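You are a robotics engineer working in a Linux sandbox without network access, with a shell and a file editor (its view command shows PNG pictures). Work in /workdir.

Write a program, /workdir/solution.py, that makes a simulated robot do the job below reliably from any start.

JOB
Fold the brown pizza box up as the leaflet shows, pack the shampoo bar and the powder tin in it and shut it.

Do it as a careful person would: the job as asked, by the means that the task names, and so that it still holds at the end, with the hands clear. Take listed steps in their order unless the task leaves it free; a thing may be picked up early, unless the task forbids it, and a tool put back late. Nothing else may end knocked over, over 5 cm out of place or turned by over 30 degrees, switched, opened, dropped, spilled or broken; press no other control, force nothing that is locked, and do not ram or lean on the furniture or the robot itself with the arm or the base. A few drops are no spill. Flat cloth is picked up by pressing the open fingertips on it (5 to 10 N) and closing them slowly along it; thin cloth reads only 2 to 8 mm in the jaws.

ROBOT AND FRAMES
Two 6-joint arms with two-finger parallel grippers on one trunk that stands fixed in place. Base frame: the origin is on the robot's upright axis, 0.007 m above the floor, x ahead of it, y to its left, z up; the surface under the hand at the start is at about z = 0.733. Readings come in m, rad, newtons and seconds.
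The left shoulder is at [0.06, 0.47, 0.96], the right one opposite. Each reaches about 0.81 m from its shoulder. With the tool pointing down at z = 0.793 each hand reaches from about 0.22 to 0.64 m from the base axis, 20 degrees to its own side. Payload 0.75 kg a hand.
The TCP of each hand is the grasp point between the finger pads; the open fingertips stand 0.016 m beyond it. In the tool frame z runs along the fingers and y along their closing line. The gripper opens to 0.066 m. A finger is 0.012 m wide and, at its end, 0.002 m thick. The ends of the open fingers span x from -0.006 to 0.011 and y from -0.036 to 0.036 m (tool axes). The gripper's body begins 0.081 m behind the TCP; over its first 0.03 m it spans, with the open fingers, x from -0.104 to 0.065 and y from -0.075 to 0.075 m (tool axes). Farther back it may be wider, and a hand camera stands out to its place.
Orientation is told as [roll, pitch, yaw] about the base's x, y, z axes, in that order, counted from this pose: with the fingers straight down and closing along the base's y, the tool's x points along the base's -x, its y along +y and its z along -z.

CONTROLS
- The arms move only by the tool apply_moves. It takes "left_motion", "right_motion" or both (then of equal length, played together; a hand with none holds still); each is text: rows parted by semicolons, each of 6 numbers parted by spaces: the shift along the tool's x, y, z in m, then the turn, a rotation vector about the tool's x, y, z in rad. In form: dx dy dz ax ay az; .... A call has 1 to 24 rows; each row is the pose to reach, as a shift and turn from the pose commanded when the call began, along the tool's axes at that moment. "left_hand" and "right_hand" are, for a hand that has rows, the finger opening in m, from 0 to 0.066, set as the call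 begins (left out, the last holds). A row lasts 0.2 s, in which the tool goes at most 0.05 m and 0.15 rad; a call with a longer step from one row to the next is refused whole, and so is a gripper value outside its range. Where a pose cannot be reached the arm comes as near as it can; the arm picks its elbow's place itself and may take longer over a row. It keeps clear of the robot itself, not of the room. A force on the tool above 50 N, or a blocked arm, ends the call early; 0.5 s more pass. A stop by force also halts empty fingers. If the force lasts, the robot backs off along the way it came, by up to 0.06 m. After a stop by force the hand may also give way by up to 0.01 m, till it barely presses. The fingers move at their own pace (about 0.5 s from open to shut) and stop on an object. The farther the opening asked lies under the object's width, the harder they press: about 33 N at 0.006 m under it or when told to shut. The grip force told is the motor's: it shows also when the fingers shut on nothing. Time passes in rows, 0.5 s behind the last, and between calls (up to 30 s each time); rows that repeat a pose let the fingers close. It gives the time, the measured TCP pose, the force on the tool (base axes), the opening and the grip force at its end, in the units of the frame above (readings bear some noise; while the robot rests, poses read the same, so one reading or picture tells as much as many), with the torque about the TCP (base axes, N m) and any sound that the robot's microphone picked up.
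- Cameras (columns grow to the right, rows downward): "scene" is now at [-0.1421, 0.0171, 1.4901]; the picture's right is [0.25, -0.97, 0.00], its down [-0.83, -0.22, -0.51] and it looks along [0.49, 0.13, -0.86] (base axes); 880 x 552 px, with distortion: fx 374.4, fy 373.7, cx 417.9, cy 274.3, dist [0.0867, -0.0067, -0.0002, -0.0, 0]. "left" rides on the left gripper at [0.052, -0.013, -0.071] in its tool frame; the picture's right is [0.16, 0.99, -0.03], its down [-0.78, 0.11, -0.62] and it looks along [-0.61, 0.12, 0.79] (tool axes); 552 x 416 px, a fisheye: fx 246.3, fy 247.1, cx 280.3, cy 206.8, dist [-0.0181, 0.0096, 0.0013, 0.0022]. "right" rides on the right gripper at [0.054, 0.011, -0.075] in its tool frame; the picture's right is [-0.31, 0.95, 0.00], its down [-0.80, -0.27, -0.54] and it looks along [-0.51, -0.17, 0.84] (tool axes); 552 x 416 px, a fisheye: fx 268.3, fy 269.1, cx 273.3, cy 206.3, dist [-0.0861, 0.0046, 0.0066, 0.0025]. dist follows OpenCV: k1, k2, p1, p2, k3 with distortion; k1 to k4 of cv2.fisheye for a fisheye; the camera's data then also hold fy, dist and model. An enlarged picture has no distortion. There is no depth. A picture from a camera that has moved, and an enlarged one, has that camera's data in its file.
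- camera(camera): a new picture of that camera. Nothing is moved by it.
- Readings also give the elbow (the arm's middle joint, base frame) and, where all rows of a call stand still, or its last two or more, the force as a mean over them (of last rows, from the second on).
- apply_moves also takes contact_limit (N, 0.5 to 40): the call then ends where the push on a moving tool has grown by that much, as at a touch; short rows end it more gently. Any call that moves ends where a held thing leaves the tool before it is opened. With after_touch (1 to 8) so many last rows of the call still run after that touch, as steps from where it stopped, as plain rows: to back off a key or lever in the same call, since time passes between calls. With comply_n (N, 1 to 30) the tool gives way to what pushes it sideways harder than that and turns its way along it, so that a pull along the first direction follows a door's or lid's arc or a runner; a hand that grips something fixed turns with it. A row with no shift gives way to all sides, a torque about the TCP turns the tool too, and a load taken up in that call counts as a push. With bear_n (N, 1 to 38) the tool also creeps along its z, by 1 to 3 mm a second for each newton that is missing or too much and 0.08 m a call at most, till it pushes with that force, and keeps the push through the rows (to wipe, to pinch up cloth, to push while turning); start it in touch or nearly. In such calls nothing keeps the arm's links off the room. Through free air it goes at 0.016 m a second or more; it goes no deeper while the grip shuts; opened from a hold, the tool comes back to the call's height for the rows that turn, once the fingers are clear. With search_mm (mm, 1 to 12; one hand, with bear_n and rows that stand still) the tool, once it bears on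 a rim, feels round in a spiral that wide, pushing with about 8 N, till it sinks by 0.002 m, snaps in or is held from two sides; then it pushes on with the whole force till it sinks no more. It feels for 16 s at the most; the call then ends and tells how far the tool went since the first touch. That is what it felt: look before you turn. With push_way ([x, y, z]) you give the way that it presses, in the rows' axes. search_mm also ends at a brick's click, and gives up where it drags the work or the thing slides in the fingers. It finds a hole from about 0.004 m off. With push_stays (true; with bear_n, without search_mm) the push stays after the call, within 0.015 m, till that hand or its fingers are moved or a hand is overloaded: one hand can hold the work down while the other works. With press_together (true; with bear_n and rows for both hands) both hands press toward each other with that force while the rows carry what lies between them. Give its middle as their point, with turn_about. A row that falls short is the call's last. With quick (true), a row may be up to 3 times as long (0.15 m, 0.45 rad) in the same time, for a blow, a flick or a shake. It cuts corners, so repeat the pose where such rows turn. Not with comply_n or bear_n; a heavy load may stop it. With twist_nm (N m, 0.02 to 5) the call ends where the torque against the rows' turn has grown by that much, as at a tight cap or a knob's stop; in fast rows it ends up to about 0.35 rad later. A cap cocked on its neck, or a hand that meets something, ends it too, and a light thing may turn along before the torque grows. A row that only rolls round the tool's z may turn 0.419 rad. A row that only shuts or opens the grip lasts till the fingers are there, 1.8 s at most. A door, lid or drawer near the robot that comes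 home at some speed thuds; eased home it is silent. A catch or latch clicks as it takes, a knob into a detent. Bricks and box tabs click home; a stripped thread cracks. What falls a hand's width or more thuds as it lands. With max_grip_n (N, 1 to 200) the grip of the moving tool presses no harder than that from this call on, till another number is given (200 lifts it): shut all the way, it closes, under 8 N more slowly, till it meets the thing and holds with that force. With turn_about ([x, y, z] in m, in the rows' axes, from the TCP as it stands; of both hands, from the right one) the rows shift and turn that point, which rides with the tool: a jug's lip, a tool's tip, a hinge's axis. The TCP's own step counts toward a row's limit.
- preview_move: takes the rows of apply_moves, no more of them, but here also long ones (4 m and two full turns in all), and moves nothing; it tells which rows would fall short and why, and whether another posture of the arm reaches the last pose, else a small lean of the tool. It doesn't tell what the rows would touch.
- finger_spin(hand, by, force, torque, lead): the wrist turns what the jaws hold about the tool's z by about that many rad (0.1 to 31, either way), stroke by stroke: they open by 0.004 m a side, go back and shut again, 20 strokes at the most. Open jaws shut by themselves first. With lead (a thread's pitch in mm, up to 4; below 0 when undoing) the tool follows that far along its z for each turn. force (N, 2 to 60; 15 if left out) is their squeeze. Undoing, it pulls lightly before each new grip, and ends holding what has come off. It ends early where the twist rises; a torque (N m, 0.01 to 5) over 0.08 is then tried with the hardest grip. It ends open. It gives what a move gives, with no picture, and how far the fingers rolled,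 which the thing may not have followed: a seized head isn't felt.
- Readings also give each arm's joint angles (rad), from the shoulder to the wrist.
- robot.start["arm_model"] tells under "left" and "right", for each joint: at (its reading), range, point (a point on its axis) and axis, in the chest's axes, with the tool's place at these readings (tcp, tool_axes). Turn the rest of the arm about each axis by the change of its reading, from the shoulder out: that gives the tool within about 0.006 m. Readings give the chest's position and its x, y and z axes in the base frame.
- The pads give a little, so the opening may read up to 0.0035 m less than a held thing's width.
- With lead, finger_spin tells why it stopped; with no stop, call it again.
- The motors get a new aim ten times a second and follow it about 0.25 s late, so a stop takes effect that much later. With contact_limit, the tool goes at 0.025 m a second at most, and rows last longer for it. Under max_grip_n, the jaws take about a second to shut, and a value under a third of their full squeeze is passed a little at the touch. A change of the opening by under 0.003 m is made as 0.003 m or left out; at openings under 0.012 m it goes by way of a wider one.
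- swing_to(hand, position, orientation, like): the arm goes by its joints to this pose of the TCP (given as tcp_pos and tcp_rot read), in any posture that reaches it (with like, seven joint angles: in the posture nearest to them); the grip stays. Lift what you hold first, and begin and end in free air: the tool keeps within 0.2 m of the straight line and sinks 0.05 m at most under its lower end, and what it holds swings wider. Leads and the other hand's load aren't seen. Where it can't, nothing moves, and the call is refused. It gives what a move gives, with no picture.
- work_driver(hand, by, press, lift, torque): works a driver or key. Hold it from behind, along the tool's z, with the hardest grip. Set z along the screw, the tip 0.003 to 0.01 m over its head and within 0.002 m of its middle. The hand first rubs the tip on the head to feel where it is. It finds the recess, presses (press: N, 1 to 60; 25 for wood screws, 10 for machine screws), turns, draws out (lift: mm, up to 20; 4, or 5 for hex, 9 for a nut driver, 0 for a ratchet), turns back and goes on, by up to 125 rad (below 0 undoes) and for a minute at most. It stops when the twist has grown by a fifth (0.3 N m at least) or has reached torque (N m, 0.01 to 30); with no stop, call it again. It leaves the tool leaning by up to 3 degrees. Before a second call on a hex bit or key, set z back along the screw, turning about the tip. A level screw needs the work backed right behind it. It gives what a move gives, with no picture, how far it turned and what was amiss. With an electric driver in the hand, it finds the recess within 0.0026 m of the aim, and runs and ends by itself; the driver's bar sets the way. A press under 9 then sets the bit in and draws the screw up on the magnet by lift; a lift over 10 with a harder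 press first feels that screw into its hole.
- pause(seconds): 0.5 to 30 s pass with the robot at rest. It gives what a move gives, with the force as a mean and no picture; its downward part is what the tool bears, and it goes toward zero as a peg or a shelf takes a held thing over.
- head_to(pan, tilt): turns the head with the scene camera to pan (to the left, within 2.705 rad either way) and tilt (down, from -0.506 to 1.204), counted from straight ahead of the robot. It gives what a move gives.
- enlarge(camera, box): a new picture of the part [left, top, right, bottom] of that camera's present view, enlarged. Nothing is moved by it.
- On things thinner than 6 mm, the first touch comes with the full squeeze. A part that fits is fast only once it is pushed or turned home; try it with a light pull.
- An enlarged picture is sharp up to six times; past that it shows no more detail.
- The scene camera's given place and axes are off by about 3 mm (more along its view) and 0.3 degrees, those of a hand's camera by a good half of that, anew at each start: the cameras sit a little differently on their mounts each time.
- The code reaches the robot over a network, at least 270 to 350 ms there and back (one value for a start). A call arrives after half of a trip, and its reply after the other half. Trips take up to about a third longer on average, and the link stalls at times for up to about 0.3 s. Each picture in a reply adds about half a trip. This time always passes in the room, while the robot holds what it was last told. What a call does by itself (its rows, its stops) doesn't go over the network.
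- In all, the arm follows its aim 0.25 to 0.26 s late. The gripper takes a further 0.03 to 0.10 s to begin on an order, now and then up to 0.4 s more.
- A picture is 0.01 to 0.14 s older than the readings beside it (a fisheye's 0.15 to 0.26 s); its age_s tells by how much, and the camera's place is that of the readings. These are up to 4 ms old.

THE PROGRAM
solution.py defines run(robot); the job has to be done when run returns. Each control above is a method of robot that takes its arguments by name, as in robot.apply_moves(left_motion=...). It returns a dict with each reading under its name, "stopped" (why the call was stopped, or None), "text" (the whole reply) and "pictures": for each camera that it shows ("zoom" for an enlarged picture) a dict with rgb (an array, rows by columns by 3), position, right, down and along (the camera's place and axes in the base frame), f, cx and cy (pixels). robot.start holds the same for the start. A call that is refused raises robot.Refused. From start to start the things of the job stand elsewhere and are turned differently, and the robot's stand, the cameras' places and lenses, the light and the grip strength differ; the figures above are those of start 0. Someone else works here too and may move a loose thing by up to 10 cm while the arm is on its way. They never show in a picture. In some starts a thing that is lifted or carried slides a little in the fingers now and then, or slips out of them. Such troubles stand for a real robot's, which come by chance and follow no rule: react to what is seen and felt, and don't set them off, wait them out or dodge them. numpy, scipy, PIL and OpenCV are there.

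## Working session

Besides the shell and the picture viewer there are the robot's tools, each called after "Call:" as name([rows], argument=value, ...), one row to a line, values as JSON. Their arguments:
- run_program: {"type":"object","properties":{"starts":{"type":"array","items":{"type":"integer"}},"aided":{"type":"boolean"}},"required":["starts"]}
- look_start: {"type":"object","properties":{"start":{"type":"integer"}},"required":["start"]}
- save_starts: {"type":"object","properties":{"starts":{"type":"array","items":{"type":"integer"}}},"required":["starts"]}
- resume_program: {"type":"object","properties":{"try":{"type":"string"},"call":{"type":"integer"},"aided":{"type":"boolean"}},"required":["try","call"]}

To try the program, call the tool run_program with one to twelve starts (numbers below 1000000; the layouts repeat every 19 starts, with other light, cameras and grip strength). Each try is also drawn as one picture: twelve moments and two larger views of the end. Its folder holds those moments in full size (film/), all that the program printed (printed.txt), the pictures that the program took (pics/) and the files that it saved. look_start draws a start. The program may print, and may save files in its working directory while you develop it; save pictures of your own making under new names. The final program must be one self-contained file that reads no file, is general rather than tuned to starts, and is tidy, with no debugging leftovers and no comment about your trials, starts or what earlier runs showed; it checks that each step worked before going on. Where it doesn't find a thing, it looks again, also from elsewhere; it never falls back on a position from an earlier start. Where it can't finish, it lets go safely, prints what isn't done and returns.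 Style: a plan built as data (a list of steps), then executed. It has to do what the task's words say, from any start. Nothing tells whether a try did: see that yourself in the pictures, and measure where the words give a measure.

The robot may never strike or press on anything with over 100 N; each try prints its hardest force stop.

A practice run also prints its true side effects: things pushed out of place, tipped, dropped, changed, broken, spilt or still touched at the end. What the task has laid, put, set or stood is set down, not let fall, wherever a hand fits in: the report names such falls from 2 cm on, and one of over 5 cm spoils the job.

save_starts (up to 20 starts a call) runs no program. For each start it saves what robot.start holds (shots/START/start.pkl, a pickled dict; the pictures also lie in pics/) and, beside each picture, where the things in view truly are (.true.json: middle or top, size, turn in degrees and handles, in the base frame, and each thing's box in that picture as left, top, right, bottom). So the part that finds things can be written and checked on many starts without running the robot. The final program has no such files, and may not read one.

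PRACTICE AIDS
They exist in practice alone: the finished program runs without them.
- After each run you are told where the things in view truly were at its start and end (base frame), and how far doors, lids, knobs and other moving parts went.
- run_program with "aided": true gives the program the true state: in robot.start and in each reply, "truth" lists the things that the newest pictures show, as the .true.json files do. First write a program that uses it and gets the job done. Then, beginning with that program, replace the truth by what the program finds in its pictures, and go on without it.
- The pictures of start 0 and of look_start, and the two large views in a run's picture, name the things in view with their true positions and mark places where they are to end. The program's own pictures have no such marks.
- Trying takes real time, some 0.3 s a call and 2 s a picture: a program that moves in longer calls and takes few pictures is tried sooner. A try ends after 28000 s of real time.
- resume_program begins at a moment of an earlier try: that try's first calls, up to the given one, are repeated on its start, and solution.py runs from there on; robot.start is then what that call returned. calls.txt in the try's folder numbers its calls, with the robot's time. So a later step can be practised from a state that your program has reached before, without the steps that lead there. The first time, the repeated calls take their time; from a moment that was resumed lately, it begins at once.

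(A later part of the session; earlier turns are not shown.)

```bash
cd /workdir && ls && wc -l src/*.py && cat src/60_fold.py
```

```text
dev
dry.sh
ed.py
geo.py
lg.sh
mk.py
mk.sh
mont.py
pics
rect.py
runs
shots
show.sh
sm.sh
solution.py
src
start0
tab.py
v
  123 src/10_geometry.py
  264 src/20_robot.py
  121 src/30_box.py
  203 src/40_vision.py
   81 src/45_goods_vision.py
  202 src/50_job.py
  553 src/60_fold.py
  139 src/70_pack.py
  113 src/90_plan.py
 1799 total
# ------------------------------------------------------------------------------ room to work in
# A stand is where on the bench the box is best worked on: its x, y and heading, how much of a
# departure from each matters alike, and how far the work reaches along the box's own x and y.

Stand = namedtuple('Stand', 'best tolerance reach')
FLAT_STAND = Stand((390, -160, 0), (30, 70, 20), (140, 185))
SIDE_STAND = Stand((394, -185, 3), (10, 45, 9), (138, 195))
EAR_STAND = Stand((362, -185, 3), (12, 30, 6), (122, 197))
ROLLING_STAND = Stand((372, -175, 3), (10, 25, 7), (135, 110))
PACKING_STAND = Stand((368, -45, 3), (10, 38, 6), (160, 104))
NOTCH, NOTCH_MOUTH, BLANK_MIDDLE = np.array([(97, -134, 0), (116, -144, 0), (0, -60, 0)])


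def off_box(job, view, points):
    """Those of some points on one level that belong neither to the box nor to the robot."""
    outline = view.onto_level(job.box.outline(), points[:, 2].mean())
    return points[(cKDTree(outline).query(points)[0] > 14) & view.shows(points - 14 * X)
                  & np.isinf(job.box.first_hit(view.eye, points))]


def clutter(job):
    """Points (x, y) on the outlines of all else that is on the bench, and of the bench itself."""
    middle, reach = np.array([440, -180, job.level(0)]), np.array([201, 480])
    view = job.close_up_around(middle, reach)
    points = off_box(job, view, outlines(view, middle, reach, 0, 3))
    return points[cKDTree(points).query_ball_point(points, 25, return_length=True) > 20, :2]


def misfit(job, stand, place):
    """How far a pose is from a stand, and how deep it takes box and hands into the clutter."""
    far, front = stand.reach
    room = half_planes(np.array([(-105, front), (far - 35, front), (far, front - 60),
                                 (far, -340), (80, -340), (-105, -70)]))
    depths = (room[2] - (job.clutter - place[:2, 3]) @ place[:2, :2] @ room[:2]).min(axis=1)
    steps = (np.r_[place[:2, 3], heading(place[:, 0])] - stand.best) / stand.tolerance
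    return (depths.max(initial=0) / 5) ** 2 + steps @ steps


def stand_place(job, stand):
    """The pose nearest to a stand at which the box and the hands keep clear of the clutter."""
    steps = np.mgrid[-1.5:2.1:0.5, -5:1.1:0.25, -2.5:2.6:0.5].reshape(3, -1).T
    return min((pose((x, y, job.level(0)), turn(angle * Z))
                for x, y, angle in stand.best + stand.tolerance * steps),
               key=lambda place: misfit(job, stand, place))


def pin(job, arm, point, axes, force, opening=WIDE_OPEN):
    """Holds the box down by setting both fingertips on one of its points."""
    place = job.box.at(point, axes)
    if arm.push.any() and np.linalg.norm(difference(arm.aim, place)[:3]) < 6:
        arm.move(rows=3)
        return
    unpin(job, arm)
    arm.hop(shifted(place, 25 * Z), job.level(OVER_WALLS), opening)
    place = job.look().at(point, axes)
    arm.move(shifted(place, 25 * Z), shifted(place, 8 * Z), place, stride=8)
    arm.move(push=-force * Z, rows=4)
    if point[2] == CARD:
        arm.gauge()
        arm.move()


def unpin(job, arm):
    if arm.push.any():
        arm.move(push=NO_PUSH, rows=3)
        arm.move(shifted(arm.aim, 6 * Z), job.lifted(arm.aim), stride=15, rows=2)


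def clear_view(job):
    for arm in job.arms:
        unpin(job, arm)
        if arm.aim[2, 3] < job.level(230):
            arm.travel(job.lifted(arm.aim, 230))
        arm.park()


def choose_goal(job, stand):
    clear_view(job)
    job.look()
    job.clutter = clutter(job)
    job.stand, job.goal = stand, stand_place(job, stand)


def strain(job, place):
    """Above zero if a blank's far side is too far off, crowded or in line with the forearm."""
    arm = job.right
    above, *rocked = (astride(Box(place), 'far side', -7, height, lean, 50)
                      for height, lean in ((60, 0), (0, -26), (0, -34), (0, -42)))
    from_hand = np.abs((job.clutter - place[:2, 3]) @ place[:2, :2] - (105, 0))
    crowding = np.sort(np.r_[np.full(10, -np.inf), ((50, 60) - from_hand).min(axis=1)])[-10]
    return max(arm.stretch(above) - 565, crowding,
               *(50 - 200 * arm.joints_for(hand)[4] for hand in rocked))


def towed(place, shift, steps=6):
    """Where a blank ends that is drawn along by its notch: it swings round as it trails."""
    for _ in range(steps):
        notch, middle = carry(place, [NOTCH, BLANK_MIDDLE])
        swing = np.cross(notch - middle, shift / steps) / (np.sum((notch - middle) ** 2) + 135 ** 2)
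        place = shifted(swung(notch, np.degrees(swing)) @ place, shift / steps)
    return place


def tow_blank(job):
    """Hooks the fingers between the far wing and ear and draws the far side within reach."""
    arm = job.right

    def cost(shift):
        place = towed(job.box.place, shift)
        overreach = arm.stretch(pose(carry(place, NOTCH), leaning(azimuth, 8))) - 570
        return misfit(job, FLAT_STAND, place) + max(0, strain(job, place) / 4 + 5, overreach) ** 2

    for _ in range(5):
        choose_goal(job, FLAT_STAND)
        if strain(job, job.box.place) < 0:
            return
        azimuth = heading(arm.shoulder - carry(job.box.place, NOTCH))
        axes = arm.roomiest([leaning(azimuth, lean) for lean in (8, 16, 24, 32)],
                            carry(job.box.place, [NOTCH_MOUTH]))
        arm.hop(pose(carry(job.box.place, NOTCH_MOUTH + 25 * Z), axes), job.level(OVER_WALLS), 0)
        mouth, notch = (pose(point, axes) for point in carry(job.look().place, [NOTCH_MOUTH, NOTCH]))
        shift = min((job.box.way(turn(angle * Z) @ X) * length
                     for angle in range(150, 271, 10) for length in range(20, 161, 14)), key=cost)
        arm.move(shifted(mouth, 25 * Z), shifted(mouth, 6 * Z), mouth, stride=8)
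        arm.move(notch, push=2 * unit(notch[:3, 3] - mouth[:3, 3]) - 2.5 * Z, rows=5)
        arm.move(push=2.5 * (unit(shift) - Z), rows=2)
        arm.move(pose(notch[:3, 3] + shift, leaning(azimuth, 8)), stride=8)
        job.box = job.box.moved(towed(job.box.place, shift))
        unpin(job, arm)
    raise Trouble('the blank does not come within reach')


def take_wall(job, grasp, flare=(0, 0, 0)):
    """The right hand grips a wall from above, whose top may lean out by twice the flare."""
    arm, wide = job.right, shifted(grasp, flare)
    arm.hop(job.lifted(job.box.place @ wide, 68), job.box.outline()[:, 2].max() + 30, 50)
    place = job.look().place
    arm.move(job.lifted(place @ wide, 68), place @ wide, stride=15)
    arm.grip_card(place @ grasp, rows=5)


def leave_wall(job):
    job.right.move(grip=44, push=NO_PUSH, rows=3)
    job.right.move(job.lifted(job.right.aim))


def at_goal(job, slack=1):
    miss = difference(job.goal, job.look().place)
    return np.linalg.norm(miss[:2]) < 9 * slack and abs(miss[5]) < 3.5 * slack


def slide_box(job, stand):
    """Slides the box to a stand by a raised side, unless it is there already."""
    if job.stand == stand and at_goal(job, slack=1.7):
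        return
    choose_goal(job, stand)
    for _ in range(4):
        if at_goal(job):
            return
        across = -1 if job.box.place[0, 3] > 425 and job.box.angles['near side'] > 60 else 1
        grasp = pose((across * HALF_WIDTH, -35, 12), upright(0, 0, 90))
        take_wall(job, grasp, 8 * across * X)
        job.right.move(job.goal @ grasp, stride=10, swivel=2)
        job.box = job.box.moved(job.goal)
        leave_wall(job)
    raise Trouble('the box does not stay where it is put')


# ------------------------------------------------------------------------------ sides and ears

FIRST_PRY_FORCE = {'far side': 29, 'near side': 23}


def astride(box, panel, out, height, lean, opening):
    """The pose of jaws across a crease of the flat box, from the place of their inner fingertip.

    That tip is `out` beyond the crease; the hand leans outward by `lean`.
    """
    point, axis = CREASES[panel]
    outward, tilt = np.cross(Z, axis), turn(-lean * axis)
    inner = outward * (point @ outward + out) + height * Z
    return box.at(inner + tilt @ outward * opening / 2, tilt @ upright(0, 0, 90 * abs(axis[1])))


def as_felt(box, arm):
    """The box, shifted by as much as the hand that pins it has come to rest beside its aim."""
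    return box.moved(shifted(box.place, arm.miss * (1, 1, 0)))


def pry(job, panel, lean):
    """Bends a lying side a little further up; tells whether the jaws have shut on its faces.

    One fingertip pins the card just inside the crease while the other bites the free edge and
    rocks upward. The crease keeps some of the bend.
    """
    arm, box, angle = job.right, job.box, job.box.angles[panel]
    force, bite, narrowest = ((FIRST_PRY_FORCE[panel], 13, 43) if angle < 4 else
                              (18, 12, 38) if angle < 16 else
                              (12, 10, 30) if angle < 30 else (10, 16, 0))
    span = 5 + WALL * cos(min(angle, 70))
    wide = span + 9
    arm.move(*(astride(box, panel, -7, height, lean, wide)
               for height in (12 + WALL * sin(angle), 12)), grip=wide, stride=15, rows=2)
    arm.move(astride(box, panel, -7, CARD, lean, wide), stride=3)
    arm.move(push=-min(force, 15) * Z, rows=3)
    arm.gauge()
    if narrowest:
        arm.move(astride(box, panel, -6, CARD, lean, span), grip=narrowest, squeeze=6, rows=6)
        box, span = as_felt(box, arm), arm.opening
        arm.move(astride(box, panel, -6, CARD, lean, span), push=-force * Z, rows=2)
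    arm.move(astride(box, panel, -6, CARD, lean, span if narrowest else span / 2),
             grip=narrowest, squeeze=bite, rows=3 if narrowest else 6)
    if arm.opening > 12:
        span, leans = arm.opening, np.linspace(lean, -40, 24)
        arm.move(*(astride(box, panel, -6, CARD, lean, span) for lean in leans))
        lean = leans[-1] + 9
        arm.move(astride(box, panel, -6, CARD, lean, arm.opening), push=-8 * Z, rows=3)
    if 0.6 < arm.opening < 12:
        return True
    span = arm.opening + 4
    arm.move(astride(box, panel, -6, CARD, lean, span), grip=span, push=NO_PUSH, rows=2)
    arm.move(shifted(arm.aim, 8 * Z), rows=2)
    arm.move(astride(box, panel, -6, 55, 0, wide), grip=wide, rows=6)
    return False


def raise_side(job, side):
    """Pries a side off the table until it can be gripped, and bends it past upright."""
    arm, panel = job.right, f'{side} side'
    arm.hop(astride(job.look(), panel, -6, 60, 0, 60), job.level(OVER_WALLS), WIDE_OPEN)
    for lean in 3 * (2, 2.5, 1.5):
        flat = job.look({panel: (0, 110)}).angles[panel] < 4
        if pry(job, panel, lean if flat else 0):
            break
    else:
        raise Trouble('it does not come off the table')
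    arm.move(astride(job.box, panel, -4, 4, 0, CARD), push=-5 * Z, rows=3)
    job.expect({panel: 90})
    box = job.look({panel: (0, 120)})
    arm.grip_card(astride(box, panel, -1.5, 4, 0, CARD), rows=4)
    arm.move(astride(box, panel, -3, 4, -41, CARD), swivel=3)
    arm.move(astride(box, panel, -1.5, 5, 5, CARD), push=NO_PUSH, swivel=4.5)
    arm.move(astride(box, panel, -15, 8, 0, 44), grip=44, rows=3)
    arm.move(job.lifted(arm.aim))
    job.expect({panel: 68})


def crease_side(job, side):
    """Bends a side so far over the base that it springs back to upright."""
    arm, panel, inside = job.right, f'{side} side', 38

    def bend(angle, force):
        lean = np.interp(angle, (76, 97, 138), (3, 16, 47))
        out, up, _ = turn((angle - lean) * Z) @ (WALL, -1.5, 0) + turn(-lean * Z) @ (inside, -1.5, 0)
        opening = max(out - 0.087 * up,
                      (inside * sin(angle) + 1.5 * cos(angle) + 1.5) / sin(angle - lean))
        arm.move(astride(box, panel, -inside, CARD, -lean, opening), grip=opening - 2.5,
                 push=-force * Z, rows=3)

    arm.hop(astride(job.box, panel, -33, 70, 0, WIDE_OPEN), job.level(OVER_WALLS), WIDE_OPEN)
    box = job.look()
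    arm.move(*(astride(box, panel, -33, height, 0, WIDE_OPEN) for height in (70, 14)), stride=15)
    arm.move(*(astride(box, panel, -inside, height, -3, WIDE_OPEN) for height in (9, CARD)), rows=3)
    arm.move(push=-16 * Z, rows=3)
    box = as_felt(box, arm)
    for angle in np.linspace(78, 141, 7):
        bend(angle, 18)
    for angle in (126, 110, 94, 78):
        bend(angle, 8)
    arm.move(astride(box, panel, -inside, 8, 0, 60), grip=60, push=NO_PUSH, rows=2)
    arm.move(astride(box, panel, -28, OVER_WALLS, 0, 60))
    job.expect({panel: 80})


def hold_blank(job, across):
    """The left hand holds the blank down by its front edge, to one side of the middle."""
    point = np.array([28 if across > 0 else -40, 166, CARD])
    azimuths = heading(job.box.way(Y)) + np.array([0, -8, 8, -16, 16])
    axes = job.left.roomiest([leaning(azimuth, 38) for azimuth in azimuths],
                             carry(job.box.place, [point - 30 * Z, point + 25 * Z]))
    pin(job, job.left, point, job.box.place[:3, :3].T @ axes, 16, 56)


def fold_ear(job, side, end, tilt):
    """Grips an ear from above and turns it so far in that it springs back to a right angle.

    The hand is tilted along the ear by as much as keeps it clear of the other hand.
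    """
    arm, panel, across, along = job.right, f'{side} {end} ear', SIDES[side], ENDS[end]

    def grasp(angle, height=28):
        outward = np.array([-across * sin(angle), along * cos(angle), 0])
        return job.box.at((across * HALF_WIDTH, along * EAR_CREASE, height) + 42 * outward,
                          turn(heading(-across * outward) * Z) @ upright(tilt, 0, 0))

    start = job.box.angles[panel]
    arm.travel(with_axes(job.box.at((0, -30, OVER_WALLS)), arm.aim))
    hold_blank(job, -across)
    arm.travel(with_axes(arm.aim, grasp(start)))
    arm.hop(grasp(start, 64), job.level(64), 44)
    job.look()
    top = job.overbend(panel, 155)
    arm.move(grasp(start, 64), grasp(start), stride=15)
    arm.grip_card(squeeze=12, rows=6)
    arm.move(*map(grasp, np.linspace(start, top, 24)), swivel=7.5)
    arm.move(*map(grasp, np.linspace(top, 92, 11)), swivel=7.5)
    arm.move(grip=30, rows=3)
    arm.move(grasp(100, 64))
    job.expect({panel: 85})


# ------------------------------------------------------------------------ front and back walls

def on_inner_wall(wall, roll, reach):
    """A point on the outside of the inner wall, near its near end and `reach` from its crease."""
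    frame = Box(np.eye(4)).folded({'front wall': wall, 'roll': roll}).frames()['inner wall']
    return carry(frame, (-50, ROLL_CREASE + reach, -CARD / 2))


def roll_front(job):
    """The right hand tips the blank by its near side; the left gets under the front wall."""
    left, right, opening = job.left, job.right, 34
    grasp = pose((-HALF_WIDTH, -15, 14), upright(0, -22, -90))
    goal = stand_place(job, ROLLING_STAND)
    axes = left.roomiest([leaning(azimuth, 42, 90) for azimuth in (90, 82, 75, 100, 110)],
                         np.linspace(carry(job.box.place, (-50, 180, 10)),
                                     carry(goal, (-50, 30, 60)), 8))

    def scoop(point, place=None):
        place = job.box.place if place is None else place
        return pose(carry(place, point) - axes[:, 1] * opening / 2, axes)

    unpin(job, left)
    take_wall(job, grasp, -6 * X)
    left.hop(scoop((-50, 200, 40)), job.level(OVER_WALLS), opening)
    start = job.look().place
    held = right.aim
    right.move(shifted(held, 14 * Z), rows=3)
    left.move(scoop((-50, 194, 40)), scoop((-50, 192, 8)))
    left.move(scoop((-50, 188, 1.5)), rows=3)
    left.move(scoop((-50, 164, 1.5)), stride=5)
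    job.link.play(Stroke(left, [scoop(on_inner_wall(15, 8, 32))]), Stroke(right, [held], -4 * Z),
                  stride=6)
    left.move(*(scoop(on_inner_wall(*stage)) for stage in ((28, 10, 30), (45, 10, 26))), stride=8)
    places = [start @ nudge(difference(start, goal) * share) for share in (0.4, 0.75, 1)]
    job.link.play(Stroke(left, [scoop(on_inner_wall(wall, 10, 26), place)
                                for wall, place in zip((58, 70, 82), places)]),
                  Stroke(right, [place @ inverse(start) @ held for place in places]),
                  stride=7, swivel=1.7)
    job.box = job.box.moved(goal).folded({'front wall': 80, 'roll': 10, 'near side': 90})
    box = job.look({'front wall': (0, 92), 'roll': (0, 30)})
    if box.angles['front wall'] < 50:
        raise Trouble('the finger did not get under the front edge')
    for roll in (14, 30, 45):
        left.move(scoop(on_inner_wall(90, roll, 28)), stride=5,
                  push=box.way((0, -cos(2 * roll), -sin(2 * roll))) * min(3, roll / 9))
    left.move(pose(carry(box.place, (-50, 44, 54)), axes), grip=0, push=-2 * Z, rows=3)
    left.move(box.at((-55, 44, 53), leaning(122, 38)), push=-3 * Z)
    left.move(shifted(left.aim, -7 * Z), rows=4)
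    job.expect({'front wall': 90, 'roll': 53, 'far front ear': 90, 'near front ear': 90,
                'far side': 90})


def lock_front(job):
    """The right hand squeezes the rolled wall together and presses its tabs into their slots."""
    left, right = job.left, job.right

    def clamp(y, height):
        return job.box.at((45, y, height), upright(10, 0, 0))

    leave_wall(job)
    right.hop(job.box.at((45, 10, OVER_WALLS), upright(10, -10, 0)), job.level(OVER_WALLS), 40)
    job.look({'roll': (35, 70)})
    right.move(clamp(65, 72))
    right.move(clamp(65, 30), stride=7)
    left.move(shifted(left.aim, 30 * Z), push=NO_PUSH, stride=10)
    left.travel(shifted(left.aim, (-40, 120, 40)))
    left.park()
    right.move(clamp(66, 16), grip=30, rows=4)
    right.move(clamp(66, 7), push=-3 * Z, rows=4)
    right.move(clamp(70, 7), grip=0, push=NO_PUSH, rows=4)
    right.move(clamp(72, 8), grip=0, rows=4)
    job.expect({'roll': 90})
    for _ in range(3):
        right.move(clamp(73, 26), grip=16, push=NO_PUSH, rows=3)
        right.move(grip=0, squeeze=10, rows=5)
        right.move(clamp(73, 16), push=-12 * Z, rows=6)
        if job.link.clicks >= 2:
            break
    leave_wall(job)


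def raise_back_wall(job):
    """Holding the front wall, tips the box up onto its back wall and down again."""
    arm, grasp = job.right, pose((0, 73, 18), upright(0, 0, 0))
    take_wall(job, grasp)
    tipped = [job.box.place @ swung((0, -HALF_LENGTH, CARD / 2), angle * X) @ grasp
              for angle in np.linspace(0, 93, 24)]
    arm.move(*tipped, push=-4 * Z)
    arm.move(*tipped[::-1], push=NO_PUSH)
    job.expect({'back wall': 33, 'lid': 3})
    leave_wall(job)
    clear_view(job)


# -------------------------------------------------------------------------------------- the lid

def brace(job):
    """The left hand holds the box down by the top of its front wall."""
    if not job.left.push.any():
        pin(job, job.left, (0, 66, 51), upright(0, 50, -90), 18)


def behind_lid(job, target, opening):
    """Brings the right hand round the raised lid to a pose behind it."""
    arm, box = job.right, job.box
    if carry(inverse(box.place), arm.aim[:3, 3])[1] > -140 or arm.aim[2, 3] > job.level(250):
        arm.travel(job.lifted(arm.aim, 250), box.at((-40, -320, 250), upright(0, -40, 0)))
    edge = carry(inverse(box.place) @ box.frames()['lid'], (0, FLAP_CREASE - 45, 0))[1] - 35
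    ends = [shifted(place, box.way(Y) * min(0, edge - carry(inverse(box.place), place[:3, 3])[1]))
            for place in (arm.aim, target)]
    arm.travel(*ends, target, grip=opening)
    arm.settle()


def fold_lid_panel(job, panel, point, slant, lifts):
    """Grips a wing or the flap by its faces and bends it over, with the lid at the given lifts."""
    arm, back = job.right, np.array([sin(slant), -cos(slant), 0])

    def grasp(lift, angle, short=0):
        frame = job.box.folded({'back wall': lift, panel: angle}).frames()[panel]
        return frame @ pose(np.r_[point, 0] + short * back, pointing(-back, Z))

    def sweep(start, end, count):
        arm.move(*(grasp(*stage) for stage in np.linspace(start, end, count)), swivel=7.5)

    brace(job)
    rest, start = job.box.angles['back wall'], job.box.angles[panel]
    low = max(rest, 38)
    behind_lid(job, with_axes(grasp(rest, start, 55), grasp(low, start)), 50)
    rest = job.look().angles['back wall']
    arm.move(*(with_axes(grasp(rest, start, short), grasp(low, start)) for short in (55, 0)),
             stride=15)
    arm.grip_card(grasp(low, start), squeeze=15, rows=7)
    sweep((low, start), (lifts[0] or low, start), 10)
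    sweep((lifts[0] or low, start), (lifts[1], 119), 22)
    sweep((lifts[1], 119), (rest + 3, 61), 14)
    arm.move(grip=34, rows=3)
    arm.move(grasp(rest + 3, 61, 60 if panel == 'flap' else 110))
    job.expect({panel: 59})


def crease_wing(job, side):
    """Takes a half-raised wing from edge to edge and bends it until it stays at a right angle."""
    arm, panel, outward = job.right, f'{side} wing', SIDES[side] * X

    def grasp(lift, angle, short=0):
        frame = job.box.folded({'back wall': lift, panel: angle}).frames()[panel]
        return frame @ pose(96 * outward + (0, -215 - short, 1.5),
                            pointing((0, cos(19), sin(19)), outward))

    def sweep(start, end, count):
        arm.move(*(grasp(*stage) for stage in np.linspace(start, end, count)))

    brace(job)
    rest, start = job.box.angles['back wall'], job.box.angles[panel]
    behind_lid(job, with_axes(grasp(rest, start, 105), grasp(max(rest, 42), start)), WIDE_OPEN)
    rest = job.look().angles['back wall']
    top = job.overbend(panel, 162)
    arm.move(*(with_axes(grasp(rest, start, short), arm.aim) for short in (105, 0)), stride=15)
    arm.move(grasp(rest + 8, start), grip=50, rows=3)
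    arm.move(grip=0, squeeze=12, rows=6)
    if not 34 < arm.opening < 47:
        raise Trouble('the wing is not between the fingers')
    sweep((rest + 8, start), (70, start), 6)
    sweep((70, start), (70, top), 24)
    sweep((70, top), (rest + 8, 95), 20)
    arm.move(grip=WIDE_OPEN, rows=3)
    arm.move(grasp(rest + 4, 95, 110))
    job.expect({panel: 90})


def lid_frames(box, swing, flap=0):
    """The panels' frames with the lid swung by an angle from lying flat: 180 is shut."""
    wall = min(swing, 90)
    return box.folded({'back wall': wall, 'lid': swing - wall, 'flap': flap}).frames()


def crease_lid(job):
    """Pushes the lid over from behind, after which it stands about upright."""
    arm = job.right

    def push(swing, short=0):
        off = CARD / 2 + np.interp(swing, (60, 100, 180), (5, 3, 1)) + short
        point = carry(lid_frames(job.box, swing)['lid'], (0, LID_CREASE - 95, -off))
        return pose(point, job.box.way(upright(0, -np.interp(swing, (50, 180), (80, 10)), 90)))

    brace(job)
    start = job.box.angles['back wall'] + job.box.angles['lid']
    behind_lid(job, push(start, 14), 60)
    job.look()
    arm.move(*map(push, np.linspace(start - 2, 152, 24)))
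    arm.move(*map(push, np.linspace(152, 70, 17)))
    job.expect({'back wall': 48, 'lid': 28})


def shut_lid(job):
    """The right hand brings back wall and lid over; the left tucks the flap in and presses."""
    left, right = job.left, job.right

    def straddle(swing, short=0):
        behind = job.box.at((0, -80, 35))[:3, 3]
        line = carry(lid_frames(job.box, swing)['lid'],
                     np.linspace((0, LID_CREASE - 20, -2.5), (0, LID_CREASE - 70, -2.5), 200))
        on_lid = line[np.abs(np.linalg.norm(line - behind, axis=1) - 60).argmin()]
        axes = pointing(np.cross(on_lid - behind, job.box.way(X)), on_lid - behind)
        return pose((behind + on_lid) / 2 - short * job.box.way(Y), axes)

    def front(y, height):
        return job.box.at((0, y, height), upright(0, 55, -90))

    def tuck(swing, flap):
        point = carry(lid_frames(job.box, swing, flap)['flap'], (0, FLAP_CREASE - 20, -3.5))
        return with_axes(pose(point), front(0, 0))

    brace(job)
    right.travel(straddle(125, 80), grip=60)
    right.settle()
    job.look()
    right.move(straddle(125, 50), *map(straddle, np.linspace(125, 155, 8)), stride=8)
    left.move(push=NO_PUSH, rows=3)
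    left.move(front(80, 58), front(120, 65), front(115, 120))
    job.expect({'back wall': 88, 'lid': 62})
    box = job.look({'lid': (50, 72), 'flap': (35, 80)})
    left.move(tuck(155, 25))
    left.move(*(tuck(155, flap) for flap in np.linspace(25, 108, 10)), push=box.way((0, -2.5, -1)))
    swings = np.linspace(155, 169, 10)
    job.link.play(Stroke(left, [tuck(swing, 108) for swing in swings]),
                  Stroke(right, [straddle(swing) for swing in swings], box.way((0, 3, -2))))
    left.move(front(90, 68), push=NO_PUSH, stride=6)
    right.move(push=-2 * Z)
    left.move(front(90, 100), front(50, 92))
    left.move(front(52, 54), stride=6)
    left.move(push=-8 * Z, rows=4)
    right.move(right.aim @ pose(-60 * Z), push=NO_PUSH)
    job.link.call('pause', seconds=10)
    left.move(push=NO_PUSH, rows=3)
    left.move(front(55, 130), stride=8)
    for arm in job.arms:
        arm.park()
    job.expect({crease: 90 for crease in job.box.angles if crease})
```

```bash
cd /workdir && cat src/10_geometry.py src/20_robot.py src/90_plan.py
```

```text
"""Folds the pizza box, packs the shampoo bar and the powder tin in it and shuts it.

Lengths are in mm, forces in N and angles in degrees; only the arms' joint angles are in rad.
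A pose is a 4 x 4 matrix. The job is the list PLAN at the end, which run() works through.
"""
import contextlib
import copy
import itertools
import re
from collections import namedtuple

import cv2
import numpy as np
from scipy.ndimage import map_coordinates
from scipy.optimize import least_squares
from scipy.signal import fftconvolve
from scipy.spatial import cKDTree
from scipy.spatial.transform import Rotation


class Trouble(Exception):
    """The step in hand cannot go on as planned."""


# ------------------------------------------------------------------------------------ geometry

X, Y, Z = np.eye(3)


def sin(angle):
    return np.sin(np.radians(angle))


def cos(angle):
    return np.cos(np.radians(angle))


def unit(vector):
    return vector / np.maximum(np.linalg.norm(vector, axis=-1, keepdims=True), 1e-9)


def heading(vector):
    return np.degrees(np.arctan2(vector[1], vector[0]))


def turn(vector):
    """The rotation matrix of a rotation vector."""
    return cv2.Rodrigues(np.radians(np.asarray(vector, float)))[0]


def turn_of(axes):
    """The rotation vector of a rotation matrix or a pose."""
    return Rotation.from_matrix(axes[:3, :3]).as_rotvec(degrees=True)


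def pose(point=(0, 0, 0), axes=np.eye(3)):
    result = np.eye(4)
    result[:3, :3], result[:3, 3] = axes, point
    return result


def inverse(place):
    return pose(-place[:3, :3].T @ place[:3, 3], place[:3, :3].T)


def carry(place, points):
    """Points given in a pose's own axes, in the axes that the pose is given in."""
    return np.asarray(points, float) @ place[:3, :3].T + place[:3, 3]


def swung(point, vector):
    """The motion that turns things about a point."""
    return pose(point, turn(vector)) @ pose(-np.asarray(point, float))


def shifted(place, by):
    return pose(by) @ place


def with_axes(place, other):
    return pose(place[:3, 3], other[:3, :3])


def nudge(numbers):
    """The pose of three shifts and a rotation vector."""
    return pose(numbers[:3], turn(numbers[3:6]))


def difference(start, end):
    """The shift and rotation vector from one pose to another, in the axes of the first."""
    change = inverse(start) @ end
    return np.r_[change[:3, 3], turn_of(change)]


def subdivided(paths, stride, swivel, least=1):
    """Paths of equal length, cut into steps that are short enough in all of them."""
    result = [[] for _ in paths]
    for index in range(len(paths[0]) - 1):
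        changes = np.array([difference(path[index], path[index + 1]) for path in paths])
        sizes = np.linalg.norm(changes.reshape(-1, 2, 3), axis=2) / (stride, swivel)
        count = max(least, int(np.ceil(sizes.max())))
        for rows, path, change in zip(result, paths, changes):
            rows += [path[index] @ nudge(change * k / count) for k in range(1, count + 1)]
    return result


def upright(toward_x, toward_y, spin):
    """Axes of a hand whose body leans toward +x and +y; at spin 0 it closes along y."""
    return turn(-toward_y * X) @ turn(toward_x * Y) @ turn(spin * Z) @ np.diag([-1., 1, -1])


def leaning(azimuth, lean, spin=0):
    """Axes of a hand whose body leans toward an azimuth; at spin 0 its camera is underneath."""
    return turn(azimuth * Z) @ upright(lean, 0, spin + 180)


def pointing(along, closing):
    """Axes of a hand from the way of its fingers and their closing line."""
    along = unit(np.asarray(along, float))
    closing = unit(closing - along * np.dot(closing, along))
    return np.stack([np.cross(closing, along), closing, along], axis=1)


# --------------------------------------------------------------------------------------- robot

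UPPER_ARM, FOREARM, ELBOW_SKEW = 305.85, 300.0, 0.196
TCP_TO_TIP = pose((3, 0, 16))
WRIST_TO_TIP = np.array([3, 0, 215.7])
JOINT_LOW = np.array([-3.05, -1.81, 0.035, -3.05, -1.83, -3.05])
JOINT_HIGH = np.array([3.05, 1.22, 3.1, 3.05, 2.19, 3.05])
JOINT_LAG = np.array([5.4, 12.5, 6.5, 2, 1.3, 6]) / 1000
JOINT_SAG = np.array([0, 9, -4, 0, 6, 0]) / 1000
JOINT_STIFFNESS = np.array([43, 265, 227, 78, 37, 10.4]) * 1000
WIDE_OPEN, FULL_SQUEEZE = 66, 200
ROWS_PER_CALL, ROW_STRIDE, ROW_SWIVEL = 24, 46, 8.2
HAND_BODY = (((-36, -78, -128), (30, 78, -97)), ((35, -26, -104), (63, 26, -76)),
             ((-107, -22, -166), (-43, 22, -121)), ((-36, -40, -216), (30, 40, -128)))
FINGER_LEVELS = (0, 5, 10, 16, 22, 29, 36, 44, 53, 97)
NO_PUSH = np.zeros(3)

Stroke = namedtuple('Stroke', 'arm path push', defaults=[None])


def hand_blocks(opening):
    """Low and high corners of blocks that fill a hand's shape, in the fingertips' axes."""
    blocks = list(HAND_BODY)
    for start, end in zip(FINGER_LEVELS, FINGER_LEVELS[1:]):
        half, thick = (np.interp(end, (0, 53, 97), sizes) for sizes in ((5.5, 24, 28), (3, 24, 27)))
        for inner in (opening / 2, -opening / 2 - thick):
            blocks.append(((-half, inner, -end), (half, inner + thick, -start)))
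    return np.array(blocks, float).swapaxes(0, 1)


class Arm:
    """One arm. Its poses are those of the point between the fingertips."""

    def __init__(self, link, name):
        self.link, self.name = link, name
        self.sense = 1 if name == 'right' else -1
        self.shoulder = np.array([60, -470 * self.sense, 960.])
        self.rest = pose((300, -500 * self.sense, 1020), upright(0, 0, 0))
        self.offsets, self.mount, self.drop = np.zeros(6), np.eye(4), 0
        self.lead, self.push = np.zeros(6), NO_PUSH
        self.command = self.aim = self.first_reading = self.reading
        self.wanted = self.joints_for(self.aim)

    def told(self, key):
        return np.array(self.link.reply[f'{self.name}_{key}'], float)

    @property
    def reading(self):
        axes = Rotation.from_euler('xyz', self.told('tcp_rot')).as_matrix() @ upright(0, 0, 0)
        return pose(self.told('tcp_pos') * 1000, axes) @ TCP_TO_TIP

    @property
    def tip(self):
        """Where the fingertips truly are."""
        return shifted(self.pose_at(self.joints_for(self.reading) + self.offsets), -self.drop * Z)

    @property
    def miss(self):
        return self.tip[:3, 3] - self.aim[:3, 3]

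    @property
    def opening(self):
        return float(self.told('gripper_width')) * 1000

    def chain(self, joints):
        """Each joint's axis and a point on it, and the pose of the fingertips."""
        angles = np.degrees(joints + (0, ELBOW_SKEW, -ELBOW_SKEW, 0, 0, 0))
        ways = (self.sense * Z, Y, Y, self.sense * Z, Y, self.sense * Z)
        axes, point, lines = np.eye(3), self.shoulder, []
        for angle, way, length in zip(angles, ways, (0, UPPER_ARM, FOREARM, 0, 0, 0)):
            lines.append((axes @ way, point))
            axes = axes @ turn(angle * way)
            point = point + length * axes[:, 2]
        return np.array(lines), pose(point + axes @ WRIST_TO_TIP, axes)

    def pose_at(self, joints):
        return self.chain(joints)[1]

    def screens(self):
        """Poses and corners of blocks that cover the hand and the arm's two links."""
        lines = self.chain(self.joints_for(self.tip))[0]
        links = [(pose(start, pointing(end - start, lines[1, 0])),
                  np.array([[(-half, -half, -half)], [(half, half, FOREARM + half)]]))
                 for start, end, half in zip(lines[1:3, 1], lines[2:4, 1], (62, 40))]
        return [(self.tip, hand_blocks(self.opening) + [[[-3]], [[3]]]), *links]

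    def stretch(self, place):
        """How far a pose takes the wrist from the shoulder."""
        return np.linalg.norm(carry(place, -WRIST_TO_TIP) - self.shoulder)

    def drawn_in(self, place):
        """A pose, brought toward the shoulder on its own level if it lies beyond reach."""
        wrist = carry(place, -WRIST_TO_TIP) - self.shoulder
        excess = np.hypot(*wrist[:2]) - np.sqrt((UPPER_ARM + FOREARM - 4) ** 2 - wrist[2] ** 2)
        return shifted(place, -max(excess, 0) * unit(wrist * (1, 1, 0)))

    def joints_for(self, place):
        wrist = carry(place, -WRIST_TO_TIP) - self.shoulder
        straightness = (wrist @ wrist - UPPER_ARM ** 2 - FOREARM ** 2) / (2 * UPPER_ARM * FOREARM)
        bend = np.arccos(np.clip(straightness, -1, 1))
        waist = np.arctan2(wrist[1], wrist[0])
        upper = (np.arctan2(np.hypot(*wrist[:2]), wrist[2])
                 - np.arctan2(FOREARM * np.sin(bend), UPPER_ARM + FOREARM * np.cos(bend)))
        hand = (turn(np.degrees(waist) * Z) @ turn(np.degrees(upper + bend) * Y)).T @ place[:3, :3]
        return np.array([self.sense * waist, upper - ELBOW_SKEW, bend + ELBOW_SKEW,
                         self.sense * np.arctan2(hand[1, 2], hand[0, 2]),
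                         np.arccos(np.clip(hand[2, 2], -1, 1)),
                         self.sense * np.arctan2(hand[2, 1], -hand[2, 0])])

    def leeway(self, place):
        """Least angle (rad) by which a pose stays off the joints' ends and a straight arm."""
        joints = self.joints_for(place)
        return min(*(joints - JOINT_LOW), *(JOINT_HIGH - joints),
                   joints[2] - ELBOW_SKEW - 0.1, joints[4] - 0.05)

    def roomiest(self, choices, points):
        """Of some axes, the first that leave the joints room at all the points, else the best."""
        return max(choices, key=lambda axes: min(0.25, *(self.leeway(pose(point, axes))
                                                         for point in points)))

    def orders_for(self, path, push):
        """What to command so that the soft joints follow a path and end pushing as asked."""
        push = self.push if push is None else np.asarray(push, float)
        orders = []
        for place, force in zip(path, np.linspace(self.push, push, len(path) + 1)[1:]):
            joints = self.joints_for(shifted(place, self.drop * Z))
            lines = self.chain(joints)[0]
            joints += np.cross(lines[:, 0], place[:3, 3] - lines[:, 1]) @ force / JOINT_STIFFNESS
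            self.lead = np.clip(self.lead + 4 * (joints - self.wanted), -JOINT_LAG, JOINT_LAG)
            self.wanted = joints
            orders.append(self.pose_at(joints - self.offsets - JOINT_SAG + self.lead))
        self.aim, self.push = path[-1], push
        return orders

    def row_for(self, order):
        change = difference(*(place @ inverse(TCP_TO_TIP) for place in (self.command, order)))
        return ' '.join(f'{number:.6f}' for number in (*change[:3] / 1000, *np.radians(change[3:])))

    def move(self, *path, push=None, grip=None, squeeze=FULL_SQUEEZE, options=None, **pace):
        """Goes through the poses in straight lines; with none it stays and works the grip."""
        if grip is not None:
            options = {f'{self.name}_hand': min(grip, WIDE_OPEN) / 1000, 'max_grip_n': squeeze}
        self.link.play(Stroke(self, path or [self.aim], push), options=options, **pace)

    def grip_card(self, *path, **manner):
        """Shuts the jaws on the faces of a panel."""
        self.move(*path, grip=0, **manner)
        if not 0.6 < self.opening < 16:
            raise Trouble('the card is not between the fingers')

    def travel(self, *path, grip=None):
        """Goes through free air, rolling the hand the way round that its wrist allows."""
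        route, path = [], list(map(self.drawn_in, path))
        for start, end in zip((self.aim, *path), path):
            rolls = self.joints_for(start)[5], self.joints_for(end)[5]
            tilt = unit(np.cross(start[:3, 2], end[:3, 2])) * np.degrees(
                np.arccos(np.clip(start[:3, 2] @ end[:3, 2], -1, 1)))
            way = end[:3, 3] - start[:3, 3]
            count = 1 + int(max(np.linalg.norm(way) / 35, np.linalg.norm(tilt) / 5,
                                abs(rolls[1] - rolls[0]) / 0.11))
            for share in np.arange(1, count) / count:
                joints = self.joints_for(pose(start[:3, 3] + share * way,
                                              turn(share * tilt) @ start[:3, :3]))
                joints[5] = np.interp(share, (0, 1), rolls)
                joints[1:3] += np.array([-0.5, 1]) * max(0, 0.35 - joints[2])
                route.append(self.pose_at(joints))
            route.append(end)
        self.move(*route, push=NO_PUSH, grip=grip, stride=42, swivel=7.8)

    def settle(self):
        """Comes at the aim with every joint from a known side, to tell what is truly commanded."""
        aim = self.aim
        aside = self.pose_at(self.joints_for(aim) - 2.5 * JOINT_LAG * (1, 1, -1, 1, 1, 1))
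        self.move(aside, aside, aim, aim, aim)
        self.command = self.pose_at(self.joints_for(self.reading) - JOINT_SAG + self.lead)

    def give_way(self, unloaded):
        """Takes up the pose in which a broken-off move has left the arm."""
        self.aim, self.push = self.tip, NO_PUSH
        if unloaded:
            self.command = self.reading

    def gauge(self):
        """Learns its error in height from a touch on something that lies exactly at the aim."""
        self.drop = np.clip(self.drop + self.miss[2], -4, 4)

    def hop(self, target, level, grip=None):
        """Rises to a height, crosses over and comes down to a pose in free air."""
        above = [shifted(place, (level - place[2, 3]) * Z)
                 for place in (self.aim, target) if place[2, 3] < level - 1]
        self.travel(*above, target, grip=grip)
        self.settle()

    def park(self):
        if not np.allclose(self.aim, self.rest):
            self.travel(self.rest)

    def unwind(self):
        """Parks the arm, by way of its joints if its wrist has come to bend the other way."""
        joints = np.delete(self.told('joint angles'), 2)
        if np.abs(joints - self.joints_for(self.reading)).max() > 1:
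            self.link.call('swing_to', hand=self.name, position=(self.rest[:3, 3] / 1000).tolist(),
                           orientation=[0, 0, 0],
                           like=np.insert(self.joints_for(self.rest), 2, 0).tolist())
            self.give_way(unloaded=True)
        self.park()


class Link:
    """The robot's controls: both arms, moved alone or together, and the cameras."""

    def __init__(self, robot):
        self.robot, self.reply = robot, robot.start
        self.left, self.right = Arm(self, 'left'), Arm(self, 'right')
        self.clicks = 0

    def call(self, control, **arguments):
        try:
            reply = getattr(self.robot, control)(**arguments)
        except self.robot.Refused as refusal:
            raise Trouble(f'{control} was refused: {refusal}') from refusal
        self.reply = {**self.reply, **reply}
        self.clicks += str(reply.get('heard')).count('click')
        return reply

    def play(self, *strokes, options=None, stride=30, swivel=5.7, rows=1):
        """Plays the strokes together, with at least so many rows from one pose to the next."""
        arms = [stroke.arm for stroke in strokes]
        paths = subdivided([[stroke.arm.aim, *stroke.path] for stroke in strokes],
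                           stride, swivel, rows)
        for arm, path in zip(arms, paths):
            if max(map(arm.stretch, path)) > UPPER_ARM + FOREARM + 1:
                raise Trouble(f'the work is out of reach of the {arm.name} hand')
        orders = [stroke.arm.orders_for(path, stroke.push) for stroke, path in zip(strokes, paths)]
        while orders[0]:
            orders = subdivided([[arm.command, *rest] for arm, rest in zip(arms, orders)],
                                ROW_STRIDE, ROW_SWIVEL)
            done = self.send(arms, [rest[:ROWS_PER_CALL] for rest in orders], options or {})
            orders = [rest[done:] for rest in orders]
        for arm in arms:
            if np.linalg.norm(arm.miss) > 25:
                arm.give_way(unloaded=True)
                raise Trouble(f'the {arm.name} hand did not get where it was sent')

    def send(self, arms, orders, options):
        """One call of apply_moves. Returns how many of its rows were done."""
        motions = {f'{arm.name}_motion': '; '.join(map(arm.row_for, rows))
                   for arm, rows in zip(arms, orders)}
        reply = self.call('apply_moves', **motions, **options)
        stop = reply['stopped'] or ''
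        ending = stop or ''.join(re.findall(r'\w+ hand out of reach.*', reply['text']))
        row = re.search(r'row (\d+)', ending)
        done = int(row[1]) if row else len(orders[0])
        for arm, rows in zip(arms, orders):
            arm.command = arm.reading if stop or ending and not arm.push.any() else rows[done - 1]
        if 'left the tool' in stop:
            return done - 1
        if not ending or re.search(r'short by 0\.00\d* m and 0\.0(?:[0-3]\d*)? rad', ending):
            return done
        for arm in (self.left, self.right) if stop else arms:
            arm.give_way(unloaded=bool(stop))
        raise Trouble(ending)


# ------------------------------------------------------------------------------------- the plan

Step = namedtuple('Step', 'name action arguments check prepare tries', defaults=[None, 4])


def blank_found(job):
    return job.box is not None


def calibrated(job):
    return job.calibrated


def folded_to(crease, low, high, widest=115):
    """A check that a crease rests within some angles."""
    def check(job):
        return low <= job.look({crease: (0, widest)}).angles[crease] <= high
    return check


def tabs_home(job):
    return job.link.clicks >= 2


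def standing_at(stand):
    return lambda job: slide_box(job, stand)


PLAN = [
    Step('find the flat box', find_blank, (), blank_found),
    Step('calibrate on it', calibrate, (), calibrated),
    Step('raise the far side', raise_side, ('far',), folded_to('far side', 52, 105), tow_blank),
    Step('crease the far side', crease_side, ('far',), folded_to('far side', 72, 105),
         standing_at(SIDE_STAND)),
    Step('raise the near side', raise_side, ('near',), folded_to('near side', 52, 105),
         standing_at(SIDE_STAND)),
    Step('crease the near side', crease_side, ('near',), folded_to('near side', 72, 105),
         standing_at(SIDE_STAND)),
    *(Step(f'fold the {side} {end} ear in', fold_ear, (side, end, tilt),
           folded_to(f'{side} {end} ear', 72, 110), standing_at(EAR_STAND))
      for side, end, tilt in (('far', 'front', 6), ('far', 'back', 0),
                              ('near', 'front', -18), ('near', 'back', 0))),
    Step('roll the front wall over the ears', roll_front, (), folded_to('roll', 40, 70, 70),
         standing_at(EAR_STAND)),
    Step('lock its tabs', lock_front, (), tabs_home, tries=1),
    Step('raise the back wall', raise_back_wall, (), folded_to('back wall', 22, 70, 70)),
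    Step('fold the near wing', fold_lid_panel, ('near wing', (-104, -228), -10, (90, 90)),
         folded_to('near wing', 45, 100), standing_at(PACKING_STAND)),
    Step('crease the near wing', crease_wing, ('near',), folded_to('near wing', 83, 105),
         standing_at(PACKING_STAND)),
    Step('fold the far wing', fold_lid_panel, ('far wing', (104, -228), 17, (65, 65)),
         folded_to('far wing', 45, 100), standing_at(PACKING_STAND)),
    Step('crease the far wing', crease_wing, ('far',), folded_to('far wing', 83, 105),
         standing_at(PACKING_STAND)),
    Step('fold the flap', fold_lid_panel, ('flap', (0, -286), 0, (None, 20)),
         folded_to('flap', 45, 90), standing_at(PACKING_STAND)),
    *(Step(f'pack the {name}', pack, (name,), packed(name), tries=6) for name in GOODS),
    Step('crease the lid', crease_lid, (), folded_to('lid', 15, 70, 70),
         standing_at(PACKING_STAND)),
    Step('shut the lid', shut_lid, (), folded_to('lid', 85, 100, 100), tries=1),
]


def let_go(job):
    """Opens both hands and draws them back from whatever they touch, as far as they will go."""
    def ease_off(arm):
        spread = (WIDE_OPEN - arm.opening) / 2 * abs(arm.aim[2, 1])
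        arm.move(shifted(arm.aim, (3 + spread) * Z), push=NO_PUSH, rows=3)

    def open_wide(arm):
        arm.move(grip=WIDE_OPEN, rows=3)

    def draw_back(arm):
        arm.travel(shifted(arm.aim @ pose(-50 * Z), 25 * Z))

    def rise(arm):
        arm.travel(job.lifted(arm.aim, 200))

    for arm in (job.right, job.left):
        low = job.box is not None and arm.aim[2, 3] < job.level(250)
        for stage in [ease_off, open_wide, draw_back, rise] * int(low) + [Arm.unwind, Arm.settle]:
            with contextlib.suppress(Trouble):
                stage(arm)


def perform(job, step):
    """Does a step until its check passes. A step that was broken off may have worked even so."""
    broken_off = False
    for _ in range(step.tries):
        try:
            if broken_off and step.check(job):
                return True
            if step.prepare:
                step.prepare(job)
            step.action(job, *step.arguments)
            if step.check(job):
                return True
            print(f'Trying to {step.name}: the check did not pass.')
        except Trouble as trouble:
            print(f'Trying to {step.name}: {trouble}.')
            broken_off = True
            let_go(job)
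    return False


def run(robot):
    job = Job(robot)
    for index, step in enumerate(PLAN):
        if not perform(job, step):
            let_go(job)
            print('Not done:', '; '.join(later.name for later in PLAN[index:]) + '.')
            return
    print('The box is folded, packed and shut.')
```

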